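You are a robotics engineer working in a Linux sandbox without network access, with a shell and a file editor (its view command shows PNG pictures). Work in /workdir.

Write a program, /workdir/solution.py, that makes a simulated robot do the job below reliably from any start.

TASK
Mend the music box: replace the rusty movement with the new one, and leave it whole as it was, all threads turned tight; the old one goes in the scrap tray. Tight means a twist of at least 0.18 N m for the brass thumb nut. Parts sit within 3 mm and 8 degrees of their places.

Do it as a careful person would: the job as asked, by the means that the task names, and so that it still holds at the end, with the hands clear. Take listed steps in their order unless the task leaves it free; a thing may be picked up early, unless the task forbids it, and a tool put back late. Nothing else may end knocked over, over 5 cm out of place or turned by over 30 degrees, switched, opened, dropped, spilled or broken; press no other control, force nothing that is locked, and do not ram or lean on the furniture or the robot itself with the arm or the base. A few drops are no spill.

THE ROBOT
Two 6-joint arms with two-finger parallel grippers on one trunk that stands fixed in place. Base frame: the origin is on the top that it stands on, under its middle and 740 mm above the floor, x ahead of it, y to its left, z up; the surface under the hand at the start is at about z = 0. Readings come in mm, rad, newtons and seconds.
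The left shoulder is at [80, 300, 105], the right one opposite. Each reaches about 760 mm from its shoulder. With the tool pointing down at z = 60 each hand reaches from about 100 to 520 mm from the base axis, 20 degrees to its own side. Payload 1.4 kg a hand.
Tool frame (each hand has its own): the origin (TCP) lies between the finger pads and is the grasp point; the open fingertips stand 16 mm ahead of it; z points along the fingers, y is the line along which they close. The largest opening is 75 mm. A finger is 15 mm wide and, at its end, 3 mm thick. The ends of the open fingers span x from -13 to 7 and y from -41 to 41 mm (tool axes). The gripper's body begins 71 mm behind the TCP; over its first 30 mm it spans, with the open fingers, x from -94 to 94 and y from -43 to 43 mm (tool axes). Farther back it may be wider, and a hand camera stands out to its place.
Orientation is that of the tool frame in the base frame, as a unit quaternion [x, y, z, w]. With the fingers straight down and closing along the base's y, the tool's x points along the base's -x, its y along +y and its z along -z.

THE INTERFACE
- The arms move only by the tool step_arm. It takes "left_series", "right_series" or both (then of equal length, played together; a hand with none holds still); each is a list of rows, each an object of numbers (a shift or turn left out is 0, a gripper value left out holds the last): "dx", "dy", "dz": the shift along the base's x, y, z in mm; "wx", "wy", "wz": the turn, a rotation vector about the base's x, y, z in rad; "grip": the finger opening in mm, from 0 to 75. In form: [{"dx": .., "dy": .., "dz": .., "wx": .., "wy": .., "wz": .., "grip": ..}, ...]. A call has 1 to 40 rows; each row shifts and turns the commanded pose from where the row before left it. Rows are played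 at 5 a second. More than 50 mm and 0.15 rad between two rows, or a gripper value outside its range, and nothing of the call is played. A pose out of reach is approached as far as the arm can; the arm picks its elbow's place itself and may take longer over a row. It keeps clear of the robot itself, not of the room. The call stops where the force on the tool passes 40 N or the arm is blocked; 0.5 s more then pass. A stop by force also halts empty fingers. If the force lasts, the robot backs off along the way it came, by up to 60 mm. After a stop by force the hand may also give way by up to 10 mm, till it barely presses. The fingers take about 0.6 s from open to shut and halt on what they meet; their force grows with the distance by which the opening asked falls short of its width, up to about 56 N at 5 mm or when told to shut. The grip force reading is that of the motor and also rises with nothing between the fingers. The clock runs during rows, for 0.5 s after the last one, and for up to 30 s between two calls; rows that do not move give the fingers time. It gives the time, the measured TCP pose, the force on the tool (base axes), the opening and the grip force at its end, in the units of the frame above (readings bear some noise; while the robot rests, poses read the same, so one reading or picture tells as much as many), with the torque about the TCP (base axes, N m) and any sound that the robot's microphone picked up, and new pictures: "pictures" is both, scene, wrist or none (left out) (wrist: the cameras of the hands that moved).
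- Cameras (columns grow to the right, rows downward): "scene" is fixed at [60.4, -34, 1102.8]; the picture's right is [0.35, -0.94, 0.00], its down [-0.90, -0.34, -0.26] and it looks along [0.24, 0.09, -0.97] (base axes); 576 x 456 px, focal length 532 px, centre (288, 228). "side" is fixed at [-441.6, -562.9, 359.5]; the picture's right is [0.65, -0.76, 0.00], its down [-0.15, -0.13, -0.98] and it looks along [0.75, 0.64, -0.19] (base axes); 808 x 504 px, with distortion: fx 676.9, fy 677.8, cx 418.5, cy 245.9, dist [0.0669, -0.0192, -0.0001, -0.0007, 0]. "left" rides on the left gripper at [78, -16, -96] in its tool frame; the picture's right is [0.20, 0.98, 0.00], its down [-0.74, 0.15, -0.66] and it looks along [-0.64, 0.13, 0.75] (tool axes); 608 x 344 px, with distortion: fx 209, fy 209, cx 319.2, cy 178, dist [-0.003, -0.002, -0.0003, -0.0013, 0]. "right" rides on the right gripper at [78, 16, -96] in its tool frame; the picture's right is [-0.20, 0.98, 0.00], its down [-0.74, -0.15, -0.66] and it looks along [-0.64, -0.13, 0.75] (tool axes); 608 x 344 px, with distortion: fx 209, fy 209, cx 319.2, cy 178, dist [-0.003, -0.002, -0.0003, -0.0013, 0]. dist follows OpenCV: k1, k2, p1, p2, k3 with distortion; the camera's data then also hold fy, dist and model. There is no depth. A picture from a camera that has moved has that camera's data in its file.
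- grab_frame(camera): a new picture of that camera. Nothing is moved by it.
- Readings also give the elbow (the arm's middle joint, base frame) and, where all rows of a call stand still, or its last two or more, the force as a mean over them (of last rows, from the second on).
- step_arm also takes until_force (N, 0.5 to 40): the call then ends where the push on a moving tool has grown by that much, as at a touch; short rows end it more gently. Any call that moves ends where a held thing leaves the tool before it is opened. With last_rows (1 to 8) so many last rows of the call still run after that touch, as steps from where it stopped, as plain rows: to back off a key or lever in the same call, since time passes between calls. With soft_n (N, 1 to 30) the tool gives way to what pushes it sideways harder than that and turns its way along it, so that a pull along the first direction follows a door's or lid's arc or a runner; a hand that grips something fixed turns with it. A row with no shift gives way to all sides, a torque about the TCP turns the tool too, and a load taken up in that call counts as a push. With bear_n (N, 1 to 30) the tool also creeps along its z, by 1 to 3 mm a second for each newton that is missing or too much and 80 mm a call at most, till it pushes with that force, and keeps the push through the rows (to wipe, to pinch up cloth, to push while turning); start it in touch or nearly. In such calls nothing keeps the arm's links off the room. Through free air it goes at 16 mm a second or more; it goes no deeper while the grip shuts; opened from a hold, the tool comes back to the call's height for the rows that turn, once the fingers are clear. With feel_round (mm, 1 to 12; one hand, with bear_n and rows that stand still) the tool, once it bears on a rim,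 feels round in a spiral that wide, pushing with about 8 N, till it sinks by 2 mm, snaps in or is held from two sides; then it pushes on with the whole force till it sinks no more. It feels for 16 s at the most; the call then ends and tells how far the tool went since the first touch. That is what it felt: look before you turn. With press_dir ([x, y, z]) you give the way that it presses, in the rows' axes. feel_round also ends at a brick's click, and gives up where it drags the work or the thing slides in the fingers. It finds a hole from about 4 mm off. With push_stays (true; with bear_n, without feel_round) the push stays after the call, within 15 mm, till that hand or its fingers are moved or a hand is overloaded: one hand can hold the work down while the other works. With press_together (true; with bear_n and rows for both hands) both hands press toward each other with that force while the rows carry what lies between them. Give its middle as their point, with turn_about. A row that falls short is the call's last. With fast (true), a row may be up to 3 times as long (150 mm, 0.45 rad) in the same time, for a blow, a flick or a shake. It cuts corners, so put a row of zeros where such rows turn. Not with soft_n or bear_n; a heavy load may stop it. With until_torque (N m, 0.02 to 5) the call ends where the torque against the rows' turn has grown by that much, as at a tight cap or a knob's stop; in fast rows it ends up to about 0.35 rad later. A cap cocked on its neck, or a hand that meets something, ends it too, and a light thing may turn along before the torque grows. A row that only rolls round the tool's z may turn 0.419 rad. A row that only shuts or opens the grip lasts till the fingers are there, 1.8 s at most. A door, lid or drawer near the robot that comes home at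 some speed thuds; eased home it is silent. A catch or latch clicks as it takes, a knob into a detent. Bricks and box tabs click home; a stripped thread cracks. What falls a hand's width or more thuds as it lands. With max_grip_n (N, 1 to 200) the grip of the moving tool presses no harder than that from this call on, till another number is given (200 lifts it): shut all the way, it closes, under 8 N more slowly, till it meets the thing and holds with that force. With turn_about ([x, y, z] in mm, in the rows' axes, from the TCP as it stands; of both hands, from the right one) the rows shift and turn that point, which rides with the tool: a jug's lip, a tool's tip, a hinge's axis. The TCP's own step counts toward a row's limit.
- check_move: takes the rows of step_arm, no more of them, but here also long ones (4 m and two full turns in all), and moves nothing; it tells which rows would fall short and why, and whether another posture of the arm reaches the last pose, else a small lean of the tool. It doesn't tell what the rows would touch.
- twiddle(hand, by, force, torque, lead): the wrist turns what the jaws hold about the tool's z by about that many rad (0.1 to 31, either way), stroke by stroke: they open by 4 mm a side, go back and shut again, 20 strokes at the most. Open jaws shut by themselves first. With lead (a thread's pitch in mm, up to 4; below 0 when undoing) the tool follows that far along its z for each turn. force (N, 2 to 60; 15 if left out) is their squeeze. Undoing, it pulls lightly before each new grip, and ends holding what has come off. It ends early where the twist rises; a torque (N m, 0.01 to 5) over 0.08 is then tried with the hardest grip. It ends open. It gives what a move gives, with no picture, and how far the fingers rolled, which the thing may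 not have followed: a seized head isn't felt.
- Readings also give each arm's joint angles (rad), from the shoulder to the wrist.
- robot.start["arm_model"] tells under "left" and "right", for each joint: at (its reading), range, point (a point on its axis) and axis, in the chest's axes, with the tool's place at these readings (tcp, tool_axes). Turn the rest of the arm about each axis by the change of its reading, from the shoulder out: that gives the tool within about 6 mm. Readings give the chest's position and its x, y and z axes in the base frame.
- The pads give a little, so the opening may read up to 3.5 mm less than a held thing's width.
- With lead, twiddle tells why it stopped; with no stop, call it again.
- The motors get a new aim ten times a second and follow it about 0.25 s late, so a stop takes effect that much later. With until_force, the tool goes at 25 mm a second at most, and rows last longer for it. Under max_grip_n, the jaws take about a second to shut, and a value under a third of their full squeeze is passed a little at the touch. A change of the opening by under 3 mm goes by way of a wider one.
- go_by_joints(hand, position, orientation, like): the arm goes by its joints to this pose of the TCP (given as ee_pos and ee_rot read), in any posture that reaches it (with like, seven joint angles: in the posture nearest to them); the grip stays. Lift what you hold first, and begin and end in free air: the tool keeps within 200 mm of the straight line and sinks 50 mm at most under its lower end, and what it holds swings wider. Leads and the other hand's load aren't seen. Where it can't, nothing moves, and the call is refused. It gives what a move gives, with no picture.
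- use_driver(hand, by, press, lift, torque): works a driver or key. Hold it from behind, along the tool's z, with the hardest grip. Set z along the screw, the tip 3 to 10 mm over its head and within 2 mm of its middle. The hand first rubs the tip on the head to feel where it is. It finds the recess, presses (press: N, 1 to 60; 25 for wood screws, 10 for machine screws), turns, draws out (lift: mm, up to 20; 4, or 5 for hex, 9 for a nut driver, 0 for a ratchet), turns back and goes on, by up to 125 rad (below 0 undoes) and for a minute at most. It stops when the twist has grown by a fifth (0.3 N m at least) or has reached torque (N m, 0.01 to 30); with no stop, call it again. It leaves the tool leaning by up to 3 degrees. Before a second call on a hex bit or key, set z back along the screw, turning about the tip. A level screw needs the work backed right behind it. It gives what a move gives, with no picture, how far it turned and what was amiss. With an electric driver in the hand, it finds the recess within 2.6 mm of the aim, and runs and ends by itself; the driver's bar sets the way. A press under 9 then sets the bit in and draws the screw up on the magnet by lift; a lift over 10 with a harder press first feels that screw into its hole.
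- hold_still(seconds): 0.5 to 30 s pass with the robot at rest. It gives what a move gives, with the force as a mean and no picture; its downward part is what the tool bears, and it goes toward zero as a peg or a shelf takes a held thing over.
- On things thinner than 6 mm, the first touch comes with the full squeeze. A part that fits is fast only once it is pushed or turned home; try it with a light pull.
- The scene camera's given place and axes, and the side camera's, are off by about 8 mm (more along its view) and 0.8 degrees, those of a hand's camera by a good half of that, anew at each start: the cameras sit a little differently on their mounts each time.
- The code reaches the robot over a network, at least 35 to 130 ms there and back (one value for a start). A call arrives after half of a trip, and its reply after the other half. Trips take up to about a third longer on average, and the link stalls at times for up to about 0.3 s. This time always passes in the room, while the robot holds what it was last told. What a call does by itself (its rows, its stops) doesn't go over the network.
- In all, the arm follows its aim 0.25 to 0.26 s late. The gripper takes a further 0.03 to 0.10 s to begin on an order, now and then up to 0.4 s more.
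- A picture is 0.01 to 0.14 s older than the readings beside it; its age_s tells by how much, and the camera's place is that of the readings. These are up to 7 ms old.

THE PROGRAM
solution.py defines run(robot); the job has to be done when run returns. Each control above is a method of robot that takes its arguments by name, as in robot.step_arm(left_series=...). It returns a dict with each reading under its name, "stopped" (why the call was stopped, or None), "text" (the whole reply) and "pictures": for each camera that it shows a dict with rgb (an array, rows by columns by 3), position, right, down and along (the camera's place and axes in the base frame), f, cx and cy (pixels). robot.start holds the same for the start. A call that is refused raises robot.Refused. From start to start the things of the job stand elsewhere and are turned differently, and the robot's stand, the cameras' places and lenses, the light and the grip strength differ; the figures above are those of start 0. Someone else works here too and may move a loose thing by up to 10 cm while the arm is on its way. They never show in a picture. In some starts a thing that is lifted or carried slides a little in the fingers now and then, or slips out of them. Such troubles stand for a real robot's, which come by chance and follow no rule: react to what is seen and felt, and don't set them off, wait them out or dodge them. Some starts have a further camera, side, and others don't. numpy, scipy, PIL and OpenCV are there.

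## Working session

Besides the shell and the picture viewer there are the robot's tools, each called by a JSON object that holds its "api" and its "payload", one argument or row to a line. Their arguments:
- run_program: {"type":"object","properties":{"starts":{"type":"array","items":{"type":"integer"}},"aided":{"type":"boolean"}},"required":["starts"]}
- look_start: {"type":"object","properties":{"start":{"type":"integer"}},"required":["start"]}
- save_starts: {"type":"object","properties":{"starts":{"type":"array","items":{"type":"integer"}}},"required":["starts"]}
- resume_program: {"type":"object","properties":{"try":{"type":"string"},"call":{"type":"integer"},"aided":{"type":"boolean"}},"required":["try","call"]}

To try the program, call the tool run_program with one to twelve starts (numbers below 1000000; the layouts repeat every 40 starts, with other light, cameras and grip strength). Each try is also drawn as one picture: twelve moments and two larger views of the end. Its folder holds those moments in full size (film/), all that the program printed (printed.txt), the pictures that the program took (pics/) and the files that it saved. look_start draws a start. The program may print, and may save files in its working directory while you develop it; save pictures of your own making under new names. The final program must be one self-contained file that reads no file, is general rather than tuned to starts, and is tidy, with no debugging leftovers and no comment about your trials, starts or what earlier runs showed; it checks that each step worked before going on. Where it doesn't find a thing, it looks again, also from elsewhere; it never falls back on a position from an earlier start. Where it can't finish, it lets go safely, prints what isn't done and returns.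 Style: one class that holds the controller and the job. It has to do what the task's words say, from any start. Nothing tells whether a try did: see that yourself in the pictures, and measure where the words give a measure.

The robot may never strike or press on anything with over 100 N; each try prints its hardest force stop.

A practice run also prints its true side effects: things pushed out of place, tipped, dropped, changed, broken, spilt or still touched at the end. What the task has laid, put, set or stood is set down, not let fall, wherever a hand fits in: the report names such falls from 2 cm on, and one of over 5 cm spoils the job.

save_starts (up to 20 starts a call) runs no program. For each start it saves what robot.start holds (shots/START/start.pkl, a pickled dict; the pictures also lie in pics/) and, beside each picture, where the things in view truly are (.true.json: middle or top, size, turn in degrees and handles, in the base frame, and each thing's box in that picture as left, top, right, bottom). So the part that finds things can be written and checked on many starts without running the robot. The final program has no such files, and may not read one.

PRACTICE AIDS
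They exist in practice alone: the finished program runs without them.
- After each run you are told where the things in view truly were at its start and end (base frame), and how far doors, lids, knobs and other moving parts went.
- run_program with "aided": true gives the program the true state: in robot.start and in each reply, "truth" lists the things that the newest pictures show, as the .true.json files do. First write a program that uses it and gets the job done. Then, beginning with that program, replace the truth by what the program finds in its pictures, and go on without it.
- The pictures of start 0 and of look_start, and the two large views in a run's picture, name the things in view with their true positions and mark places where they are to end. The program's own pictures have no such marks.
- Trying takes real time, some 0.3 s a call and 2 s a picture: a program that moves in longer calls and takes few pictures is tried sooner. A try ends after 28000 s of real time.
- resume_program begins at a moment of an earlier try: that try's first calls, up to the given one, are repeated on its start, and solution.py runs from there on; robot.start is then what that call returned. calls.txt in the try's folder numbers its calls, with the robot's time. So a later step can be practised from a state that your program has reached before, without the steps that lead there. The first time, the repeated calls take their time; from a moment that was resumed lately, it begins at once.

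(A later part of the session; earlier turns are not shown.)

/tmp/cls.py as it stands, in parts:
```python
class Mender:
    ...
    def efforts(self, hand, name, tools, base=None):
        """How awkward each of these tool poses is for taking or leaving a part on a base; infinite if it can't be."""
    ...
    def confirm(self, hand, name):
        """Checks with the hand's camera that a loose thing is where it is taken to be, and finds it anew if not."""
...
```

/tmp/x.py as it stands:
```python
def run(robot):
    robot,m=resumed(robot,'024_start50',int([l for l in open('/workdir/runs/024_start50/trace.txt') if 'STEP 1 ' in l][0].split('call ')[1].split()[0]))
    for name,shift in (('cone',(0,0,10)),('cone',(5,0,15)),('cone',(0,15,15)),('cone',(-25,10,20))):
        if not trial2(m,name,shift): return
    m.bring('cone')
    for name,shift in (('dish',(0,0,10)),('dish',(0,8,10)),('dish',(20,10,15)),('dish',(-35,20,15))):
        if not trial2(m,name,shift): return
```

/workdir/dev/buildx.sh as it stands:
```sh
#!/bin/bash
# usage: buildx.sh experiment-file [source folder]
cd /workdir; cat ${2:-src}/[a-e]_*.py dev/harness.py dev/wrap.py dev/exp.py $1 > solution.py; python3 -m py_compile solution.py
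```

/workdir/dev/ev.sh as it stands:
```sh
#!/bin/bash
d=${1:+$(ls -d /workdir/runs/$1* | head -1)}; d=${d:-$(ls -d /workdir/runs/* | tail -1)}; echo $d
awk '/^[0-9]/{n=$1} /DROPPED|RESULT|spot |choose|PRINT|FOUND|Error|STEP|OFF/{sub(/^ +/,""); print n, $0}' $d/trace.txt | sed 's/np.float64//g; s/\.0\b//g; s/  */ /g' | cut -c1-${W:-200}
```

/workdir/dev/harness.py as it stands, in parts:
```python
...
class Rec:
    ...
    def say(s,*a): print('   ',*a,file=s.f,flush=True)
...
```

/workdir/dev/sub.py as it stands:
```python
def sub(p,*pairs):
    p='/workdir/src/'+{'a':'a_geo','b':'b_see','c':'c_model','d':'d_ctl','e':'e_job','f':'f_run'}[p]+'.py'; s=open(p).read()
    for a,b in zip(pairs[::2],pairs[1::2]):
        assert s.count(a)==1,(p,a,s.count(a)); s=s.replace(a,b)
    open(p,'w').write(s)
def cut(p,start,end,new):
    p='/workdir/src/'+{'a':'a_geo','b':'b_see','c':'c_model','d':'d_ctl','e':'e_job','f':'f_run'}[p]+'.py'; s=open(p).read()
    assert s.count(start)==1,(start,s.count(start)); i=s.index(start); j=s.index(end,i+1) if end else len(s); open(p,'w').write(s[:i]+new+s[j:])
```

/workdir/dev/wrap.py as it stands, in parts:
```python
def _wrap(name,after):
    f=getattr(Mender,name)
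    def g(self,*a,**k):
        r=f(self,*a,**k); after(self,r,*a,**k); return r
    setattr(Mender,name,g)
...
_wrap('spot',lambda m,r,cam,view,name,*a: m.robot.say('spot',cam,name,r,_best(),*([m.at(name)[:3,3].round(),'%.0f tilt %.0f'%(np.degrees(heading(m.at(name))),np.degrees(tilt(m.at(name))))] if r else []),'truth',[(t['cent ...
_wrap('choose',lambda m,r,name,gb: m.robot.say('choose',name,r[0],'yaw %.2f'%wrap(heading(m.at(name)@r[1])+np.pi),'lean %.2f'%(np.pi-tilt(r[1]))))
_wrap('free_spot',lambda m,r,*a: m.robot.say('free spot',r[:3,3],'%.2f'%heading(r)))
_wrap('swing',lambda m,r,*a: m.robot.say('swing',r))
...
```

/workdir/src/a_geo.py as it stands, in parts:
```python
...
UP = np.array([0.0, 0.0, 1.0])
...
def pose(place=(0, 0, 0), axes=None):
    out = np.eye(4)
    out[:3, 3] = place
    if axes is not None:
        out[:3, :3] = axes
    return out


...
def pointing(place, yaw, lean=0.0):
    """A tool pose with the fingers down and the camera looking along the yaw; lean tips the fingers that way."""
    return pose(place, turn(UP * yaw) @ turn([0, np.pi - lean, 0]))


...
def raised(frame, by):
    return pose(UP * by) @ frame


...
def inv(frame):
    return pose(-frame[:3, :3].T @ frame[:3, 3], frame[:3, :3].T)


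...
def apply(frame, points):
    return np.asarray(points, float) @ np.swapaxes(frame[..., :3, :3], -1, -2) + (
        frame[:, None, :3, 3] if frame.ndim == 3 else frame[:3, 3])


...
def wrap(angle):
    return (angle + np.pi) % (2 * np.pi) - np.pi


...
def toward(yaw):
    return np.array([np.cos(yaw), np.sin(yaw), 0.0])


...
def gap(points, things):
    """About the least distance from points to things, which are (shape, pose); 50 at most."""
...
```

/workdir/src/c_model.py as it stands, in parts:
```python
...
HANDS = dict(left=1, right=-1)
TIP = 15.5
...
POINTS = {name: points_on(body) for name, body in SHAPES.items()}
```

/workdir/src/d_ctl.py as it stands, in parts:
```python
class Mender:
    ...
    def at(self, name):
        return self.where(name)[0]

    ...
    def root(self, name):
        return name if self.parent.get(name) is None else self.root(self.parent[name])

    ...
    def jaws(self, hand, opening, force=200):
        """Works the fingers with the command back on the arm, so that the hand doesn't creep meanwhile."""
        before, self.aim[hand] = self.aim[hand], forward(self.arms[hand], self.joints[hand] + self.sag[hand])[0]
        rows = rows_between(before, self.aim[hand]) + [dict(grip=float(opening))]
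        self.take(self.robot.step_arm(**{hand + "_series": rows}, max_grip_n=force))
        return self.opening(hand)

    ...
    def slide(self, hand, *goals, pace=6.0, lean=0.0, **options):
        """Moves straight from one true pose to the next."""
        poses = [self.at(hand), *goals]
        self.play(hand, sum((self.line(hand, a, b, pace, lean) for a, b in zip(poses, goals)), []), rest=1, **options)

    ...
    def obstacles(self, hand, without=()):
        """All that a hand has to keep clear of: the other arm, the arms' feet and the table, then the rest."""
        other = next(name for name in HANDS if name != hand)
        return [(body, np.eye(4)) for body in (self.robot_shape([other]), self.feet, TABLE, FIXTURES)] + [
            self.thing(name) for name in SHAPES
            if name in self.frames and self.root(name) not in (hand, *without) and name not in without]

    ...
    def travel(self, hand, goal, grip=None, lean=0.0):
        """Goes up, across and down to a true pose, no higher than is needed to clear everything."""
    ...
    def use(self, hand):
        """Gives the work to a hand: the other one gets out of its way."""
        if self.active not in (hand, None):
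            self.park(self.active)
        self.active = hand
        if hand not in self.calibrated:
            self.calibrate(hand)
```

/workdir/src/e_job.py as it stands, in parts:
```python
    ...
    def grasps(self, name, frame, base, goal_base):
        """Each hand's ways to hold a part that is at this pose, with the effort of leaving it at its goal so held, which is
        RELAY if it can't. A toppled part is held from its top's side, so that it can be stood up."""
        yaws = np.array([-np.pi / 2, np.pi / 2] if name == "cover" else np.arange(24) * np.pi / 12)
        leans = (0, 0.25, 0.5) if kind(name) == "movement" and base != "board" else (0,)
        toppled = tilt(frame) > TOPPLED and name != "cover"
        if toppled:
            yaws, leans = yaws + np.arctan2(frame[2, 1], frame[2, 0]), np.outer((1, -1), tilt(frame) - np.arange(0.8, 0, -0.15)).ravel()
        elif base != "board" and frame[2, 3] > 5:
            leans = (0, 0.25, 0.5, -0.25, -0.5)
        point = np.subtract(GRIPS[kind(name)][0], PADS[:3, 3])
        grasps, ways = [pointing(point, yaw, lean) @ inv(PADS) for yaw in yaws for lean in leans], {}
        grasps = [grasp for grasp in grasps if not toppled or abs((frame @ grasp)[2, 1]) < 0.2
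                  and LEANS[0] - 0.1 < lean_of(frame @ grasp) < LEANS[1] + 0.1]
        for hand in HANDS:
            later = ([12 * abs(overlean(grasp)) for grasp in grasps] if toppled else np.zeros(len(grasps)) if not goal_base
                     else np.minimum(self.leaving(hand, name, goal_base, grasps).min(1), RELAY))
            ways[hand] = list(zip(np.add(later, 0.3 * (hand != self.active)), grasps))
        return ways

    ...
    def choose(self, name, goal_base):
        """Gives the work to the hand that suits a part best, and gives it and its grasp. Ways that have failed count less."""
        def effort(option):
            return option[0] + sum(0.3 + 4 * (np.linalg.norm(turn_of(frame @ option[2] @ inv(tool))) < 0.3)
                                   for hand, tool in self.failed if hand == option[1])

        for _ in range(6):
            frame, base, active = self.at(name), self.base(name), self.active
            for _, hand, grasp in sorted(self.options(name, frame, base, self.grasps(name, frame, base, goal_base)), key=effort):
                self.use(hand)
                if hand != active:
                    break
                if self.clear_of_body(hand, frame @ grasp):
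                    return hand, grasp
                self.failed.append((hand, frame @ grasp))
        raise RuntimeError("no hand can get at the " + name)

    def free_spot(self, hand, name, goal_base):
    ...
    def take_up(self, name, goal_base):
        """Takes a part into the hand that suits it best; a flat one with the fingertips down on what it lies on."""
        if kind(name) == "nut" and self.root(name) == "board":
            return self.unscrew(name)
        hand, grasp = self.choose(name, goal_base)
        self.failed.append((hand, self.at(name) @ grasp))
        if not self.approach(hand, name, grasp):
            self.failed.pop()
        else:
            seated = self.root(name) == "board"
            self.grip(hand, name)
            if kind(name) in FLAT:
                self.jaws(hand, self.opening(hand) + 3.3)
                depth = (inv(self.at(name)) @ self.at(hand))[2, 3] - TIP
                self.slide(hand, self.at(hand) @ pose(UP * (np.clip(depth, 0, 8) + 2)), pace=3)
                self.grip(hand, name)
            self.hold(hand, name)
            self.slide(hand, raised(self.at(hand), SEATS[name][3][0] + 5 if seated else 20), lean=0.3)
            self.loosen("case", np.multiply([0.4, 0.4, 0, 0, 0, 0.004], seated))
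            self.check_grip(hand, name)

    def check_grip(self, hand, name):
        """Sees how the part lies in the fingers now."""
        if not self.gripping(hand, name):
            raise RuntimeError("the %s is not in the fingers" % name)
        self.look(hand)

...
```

```bash
cd /workdir; cat > /tmp/p.py <<'E'
exec(open('/workdir/dev/sub.py').read())
sub('e','np.arange(0.8, 0, -0.15)','np.arange(0.8, -0.5, -0.15)',
'''        raise RuntimeError("no hand can get at the " + name)
''','''        return None, None
''','''and gives it and its grasp. Ways that have failed count less."""''','''and gives it and its grasp, if any. Ways that have failed count less."""''',
'''        self.failed.append((hand, self.at(name) @ grasp))
        if not''','''        if hand is None:
            return self.draw_out(name)
        self.failed.append((hand, self.at(name) @ grasp))
        if not''',
'''    def check_grip(''','''    def draw_out(self, name):
        """Draws a fallen part that can't be grasped into the open, with shut fingers on its top."""
        points = apply(self.at(name), POINTS[name])
        top = np.r_[points.mean(0)[:2], points[np.hypot(*(points - points.mean(0))[:, :2].T) < 10, 2].max(initial=0)]
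        things = self.obstacles(self.active, [name, "mat"])[1:2] + self.obstacles(self.active, [name, "mat"])[3:]
        shift = max((toward(yaw) * 45 for yaw in np.arange(16) * np.pi / 8),
                    key=lambda shift: gap(points + shift, things) + 3 * gap(points + shift / 4, things))
        tools = [pointing(top + UP * (TIP - 4) - shift / 20, yaw) for yaw in np.arange(24) * np.pi / 12]
        cost, hand, tool = min(((first + last, hand, tool) for hand in HANDS for tool, first, last in zip(
            tools, self.efforts(hand, name, tools), self.efforts(hand, name, [pose(shift) @ tool for tool in tools]))),
            key=lambda entry: entry[0])
        if cost == np.inf or name not in self.astray or self.root(name) != name:
            raise RuntimeError("no hand can get at the " + name)
        self.use(hand)
        local = inv(self.at(name)) @ tool
        self.travel(hand, raised(tool, 40), 40, 0.5)
        if self.confirm(hand, name):
            self.jaws(hand, 0)
            start, end = self.at(name) @ local, pose(shift) @ self.at(name) @ local
            self.lost.add(name)
            self.slide(hand, raised(start, 12), start, start, end, raised(end, 30), lean=0.3)

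    def check_grip(''')
E
python3 /tmp/p.py; cat >> dev/wrap.py <<'E'
E
python3 - <<'E'
s=open('/workdir/dev/wrap.py').read()
s=s.replace("""m.robot.say('choose',name,r[0],'yaw""","""r[0] and m.robot.say('choose',name,r[0],'yaw""").replace("_wrap('free_spot'","_wrap('draw_out',lambda m,r,n: m.robot.say('PRINT drawn out',n,n in m.lost))\n_wrap('free_spot'")
open('/workdir/dev/wrap.py','w').write(s)
E
cat dev/dx.py /tmp/x.py > /tmp/x2.py; dev/buildx.sh /tmp/x2.py
```

```text
(no output)
```

{"api": "resume_program", "payload": {
  "try": "024_start50",
  "call": 2,
  "aided": true
}}

```text
start 50: the program ran to its end; ended at 1024 s after 263 calls; force stops 0; side effects: none; picture: runs/031_start50/film.png
truly, at the start (base frame, mm): new movement middle [39.0, -130.0, 37.0], turned -5.0 degrees; pale wooden cover middle [240.0, 30.0, 58.0], turned -90.0 degrees; silver ring dish middle [240.0, 30.0, 70.0], turned -90.0 degrees; pink ring cone middle [240.0, 30.0, 103.0], turned -90.0 degrees; brass thumb nut middle [240.0, 97.0, 69.0], turned -90.0 degrees; brass thumb nut middle [240.0, -37.0, 69.0], turned -90.0 degrees; music scrap top [390.0, -193.0, 4.0], turned -118.0 degrees; scrap tray middle [390.0, -193.0, 11.0], turned -118.0 degrees; leaflet middle [479.0, 164.0, 133.0], turned -100.0 degrees; blue parts mat middle [190.0, -180.0, 3.0], turned -90.0 degrees; music box case middle [240.0, 30.0, 44.0], turned -90.0 degrees
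truly, at the end (base frame, mm): new movement middle [39.0, -130.0, 37.0], turned -5.0 degrees; pale wooden cover middle [240.0, 30.0, 58.0], turned -90.0 degrees; silver ring dish middle [240.0, 30.0, 70.0], turned -90.0 degrees; pink ring cone middle [369.0, 258.0, 9.0], turned -101.0 degrees; brass thumb nut middle [240.0, 97.0, 69.0], turned -90.0 degrees; brass thumb nut middle [240.0, -37.0, 69.0], turned -90.0 degrees; rusty movement middle [240.0, 17.0, 59.0], turned -90.0 degrees; music scrap top [390.0, -193.0, 4.0], turned -118.0 degrees; leaflet middle [485.0, 161.0, 133.0], turned -100.0 degrees; music box case middle [240.0, 30.0, 44.0], turned -90.0 degrees; blue parts mat middle [190.0, -180.0, 3.0], turned -90.0 degrees; scrap tray middle [390.0, -193.0, 11.0], turned -118.0 degrees
```

```bash
cd /workdir; W=150 dev/ev.sh | grep -v "FOUND.*None\|free spot" | awk '!s[$2 $3 $4 $5 $6 $7 $8]++ || /DROP|RESULT|spot/' | head -70
```

```text
/workdir/runs/031_start50
14 choose cone left yaw -2.87 lean 0.00
23 DROPPED cone (0, 0, 10)
30 spot left cone True top 0.62,0.58/45 0.62,0.55/43 cpu 44 [233. 31. 88.] -95 tilt 26 truth [([232, 48, 112], -97, 45)]
30 choose cone left yaw -0.82 lean 0.00
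32 spot left cone True top 0.58,0.32/31 0.64,0.25/109 cpu 56 [233. 30. 87.] -85 tilt 31 truth [([232, 48, 112], -97, 45)]
35 choose cone left yaw -0.61 lean 0.00
37 spot left cone True top 0.72,0.59/101 0.66,0.66/101 cpu 70 [292. -1. 14.] -156 tilt 101 truth [([232, 48, 112], -97, 45)]
39 spot left cone True top 0.55,0.31/95 0.59,0.24/114 cpu 90 [195. 2. 64.] -70 tilt 95 truth [([232, 48, 112], -97, 45)]
39 PRINT drawn out cone False
40 choose cone left yaw -3.00 lean 1.62
42 spot left cone True top 0.46,0.21/96 0.44,0.17/7 cpu 103 [181. 95. 35.] 32 tilt 96 truth [([232, 48, 112], -97, 45)]
58 spot right cone True top 0.62,0.33/101 0.63,0.30/101 cpu 119 [119. 74. 14.] 160 tilt 101 truth [([232, 48, 112], -97, 45)]
59 choose cone right yaw 2.79 lean 1.72
61 spot right cone False top 0.20,0.00/123 0.19,0.00/102 cpu 132 truth [([232, 48, 112], -97, 45)]
68 spot right cone True top 0.77,0.48/93 0.77,0.37/5 cpu 172 [234. 34. 93.] -76 tilt 29 truth [([232, 48, 112], -97, 45)]
70 choose cone left yaw -0.74 lean 0.00
72 spot left cone True top 0.73,0.36/113 0.67,0.41/124 cpu 186 [234. 35. 94.] -68 tilt 35 truth [([232, 48, 112], -97, 45)]
75 choose cone left yaw -0.60 lean 0.00
77 spot left cone True top 0.66,0.33/83 0.64,0.31/113 cpu 197 [236. 35. 93.] -64 tilt 49 truth [([232, 48, 112], -97, 45)]
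77 choose cone left yaw -0.05 lean 0.00
79 spot left cone True top 0.64,0.28/113 0.65,0.21/89 cpu 206 [323. -96. 41.] 153 tilt 113 truth [([232, 48, 112], -97, 45)]
86 spot left cone True top 0.74,0.70/44 0.77,0.42/97 cpu 245 [236. 30. 89.] -46 tilt 44 truth [([232, 48, 112], -97, 45)]
87 choose cone left yaw -1.14 lean 0.25
89 spot left cone True top 0.68,0.34/109 0.63,0.36/42 cpu 257 [238. 26. 85.] -47 tilt 42 truth [([232, 48, 112], -97, 45)]
106 RESULT cone [([241, 30, 103], 171, 0, 76)] t 373 cpu 257
115 DROPPED cone (5, 0, 15)
122 spot left cone False top 0.43,0.25/26 0.40,0.30/124 cpu 300 truth [([375, 207, 9], 174, 102)]
122 spot left cone True top 0.67,0.41/95 0.70,0.34/4 cpu 375 [ 369. -111. 36.] -23 tilt 95 truth [([375, 207, 9], 174, 102)]
123 choose cone right yaw 0.89 lean 0.85
125 spot right cone True top 0.53,0.33/51 0.46,0.27/96 cpu 388 [ 363. -124. 21.] -14 tilt 51 truth [([375, 207, 9], 174, 102)]
125 choose cone right yaw 0.35 lean 0.00
127 spot right cone True top 0.57,0.34/79 0.53,0.39/105 cpu 408 [ 372. -129. 33.] -68 tilt 79 truth [([375, 207, 9], 174, 102)]
127 choose cone right yaw 0.92 lean 0.57
129 spot right cone True top 0.51,0.35/45 0.49,0.38/85 cpu 421 [ 369. -126. 19.] -77 tilt 45 truth [([375, 207, 9], 174, 102)]
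130 choose cone right yaw -0.77 lean 0.00
132 spot right cone True top 0.49,0.38/95 0.49,0.25/38 cpu 438 [ 426. -157. 34.] -114 tilt 95 truth [([375, 207, 9], 174, 102)]
132 choose cone right yaw -0.74 lean 1.03
134 spot right cone True top 0.56,0.27/98 0.58,0.12/95 cpu 451 [ 450. -160. 28.] -26 tilt 98 truth [([375, 207, 9], 174, 102)]
134 choose cone right yaw -0.65 lean 0.91
136 spot right cone True top 0.63,0.08/116 0.58,0.09/57 cpu 463 [ 449. -160. 19.] -174 tilt 77 truth [([375, 207, 9], 174, 102)]
143 spot right cone False top 0.38,0.24/104 0.40,0.19/108 cpu 498 truth [([375, 207, 9], 174, 102)]
143 spot right cone True top 0.74,0.42/101 0.74,0.42/101 cpu 575 [368. 240. 14.] 86 tilt 101 truth [([375, 207, 9], 174, 102)]
144 choose cone left yaw -1.64 lean 1.87
146 spot left cone True top 0.72,0.54/101 0.72,0.54/101 cpu 582 [368. 240. 14.] 86 tilt 101 truth [([375, 207, 9], 174, 102)]
169 spot left cone True top 0.79,0.63/101 0.79,0.63/101 cpu 599 [358. 280. 14.] -140 tilt 101 truth [([389, 290, 9], -45, 102)]
169 choose cone left yaw 0.70 lean 2.17
171 spot left cone True top 0.73,0.55/101 0.73,0.55/101 cpu 606 [358. 280. 14.] -142 tilt 101 truth [([389, 290, 9], -45, 102)]
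190 spot left cone True top 0.79,0.59/101 0.79,0.59/101 cpu 622 [336. 269. 14.] 102 tilt 101 truth [([351, 237, 9], -164, 102)]
190 choose cone left yaw -1.37 lean 1.72
192 spot left cone True top 0.79,0.55/101 0.79,0.55/101 cpu 630 [337. 268. 14.] 101 tilt 101 truth [([351, 237, 9], -164, 102)]
211 spot left cone True top 0.80,0.65/101 0.80,0.65/101 cpu 647 [348. 294. 14.] -145 tilt 101 truth [([381, 302, 9], -28, 102)]
211 choose cone left yaw 0.62 lean 2.17
213 spot left cone True top 0.76,0.53/101 0.76,0.53/101 cpu 654 [348. 295. 14.] -145 tilt 101 truth [([381, 302, 9], -28, 102)]
231 spot left cone True top 0.79,0.65/101 0.79,0.65/101 cpu 670 [341. 295. 14.] 124 tilt 101 truth [([368, 267, 9], -89, 102)]
231 choose cone left yaw -0.97 lean 2.17
233 spot left cone True top 0.78,0.54/101 0.78,0.53/101 cpu 677 [342. 296. 14.] 124 tilt 101 truth [([368, 267, 9], -89, 102)]
251 spot left cone True top 0.79,0.64/101 0.79,0.64/101 cpu 694 [342. 308. 14.] -124 tilt 101 truth [([369, 324, 9], 10, 102)]
251 choose cone left yaw 0.98 lean 1.87
253 spot left cone True top 0.79,0.63/101 0.79,0.62/101 cpu 700 [343. 310. 14.] -124 tilt 101 truth [([369, 324, 9], 10, 102)]
265 RESULT FAILED cone [([369, 258, 9], -101, 102, -11)] Traceback (most recent call last):
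265 raise RuntimeError("the %s couldn't be moved" % name)
265 RuntimeError: the cone couldn't be moved
```

```bash
cd /workdir; wc -l src/*; ls dev; cat dev/build.sh; cat dev/dx.py; cat /tmp/x.py
```

```text
  240 src/a_geo.py
  246 src/b_see.py
  218 src/c_model.py
  408 src/d_ctl.py
  597 src/e_job.py
 1709 total
base.py
build.sh
buildx.sh
ctl.py
dry.py
dx.py
ev.sh
ex1.py
ex10.py
ex11.py
ex12.py
ex2.py
ex3.py
ex4.py
ex5.py
ex6.py
ex7.py
ex8.py
ex9.py
exlib.py
exp.py
f.pkl
fo.py
g.pkl
g2.pkl
geo.py
harness.py
inhand.py
merits.py
model.py
off.py
off2.py
old
s006_140.pkl
show.py
sub.py
sum.sh
surv.py
tr.sh
util.py
views.pkl
vis.py
wrap.py
zbias.py
#!/bin/bash
# usage: build.sh "args of develop"
cd /workdir; (cat src/[a-e]_*.py dev/harness.py dev/wrap.py; echo "def run(robot): develop(robot,$1)") > solution.py; python3 -m py_compile solution.py
def resumed(robot,run,call):
    n,tag,d=[s for s in read_snaps(run) if s[0]==call and s[1].startswith('step')][-1]; robot=Rec(robot,n0=n); return robot,revive(d,robot)
def tr(m,name):
    return [(t['centre'],t['yaw'],t.get('tilt'),t['foot_top_z'][0]) for t in m.robot.truth if t['name']==TN.get(name,'brass thumb nut' if 'nut' in name else name)]
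def drop(m,name,place,lean,yaw=0.0):
    """Takes a part up and lets it fall from a pose of the hand."""
    for _ in range(6):
        if m.root(name) in HANDS: break
        try: m.search(name) if name in m.lost else m.take_up(name,None)
        except RuntimeError as e: print('take',e); m.lost.add(name)
    h=m.root(name); p=np.array(place,float)
    if radius(m.arms[h],p)>520:
        m.set_down(h,name,upright((220,0,0))); m.failed=[(h,np.eye(4))]*30; return drop(m,name,place,lean,yaw)
    m.travel(h,pointing(p,bearing(m.arms[h],p)+yaw,lean),lean=0.3); m.jaws(h,75); m.robot.say('DROPPED',name,place,lean)
def trial(m,name,place,lean,yaw=0.0,base=None):
    try:
        drop(m,name,place,lean,yaw); t=m.now['t']; c=time.process_time()
        m.bring(name,base); m.look(m.active)
        m.robot.say('RESULT',name,tr(m,name),'t %.0f cpu %.0f'%(m.now['t']-t,time.process_time()-c)); return True
    except Exception: m.robot.say('RESULT FAILED',name,tr(m,name),traceback.format_exc()); return False
def trial2(m,name,shift,base='board'):
    try:
        for _ in range(4):
            if m.root(name) not in HANDS: m.take_up(name,None)
        h=m.root(name); m.slide(h,pose(shift)@m.at(h),lean=0.3); m.jaws(h,min(GRIPS[kind(name)][3]+25,75)); m.robot.say('DROPPED',name,shift); t=m.now['t']; c=time.process_time()
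        m.bring(name,base); m.look(m.active)
        m.robot.say('RESULT',name,tr(m,name),'t %.0f cpu %.0f'%(m.now['t']-t,time.process_time()-c)); return True
    except Exception: m.robot.say('RESULT FAILED',name,tr(m,name),traceback.format_exc()); return False
def run(robot):
    robot,m=resumed(robot,'024_start50',int([l for l in open('/workdir/runs/024_start50/trace.txt') if 'STEP 1 ' in l][0].split('call ')[1].split()[0]))
    for name,shift in (('cone',(0,0,10)),('cone',(5,0,15)),('cone',(0,15,15)),('cone',(-25,10,20))):
        if not trial2(m,name,shift): return
    m.bring('cone')
    for name,shift in (('dish',(0,0,10)),('dish',(0,8,10)),('dish',(20,10,15)),('dish',(-35,20,15))):
        if not trial2(m,name,shift): return
```

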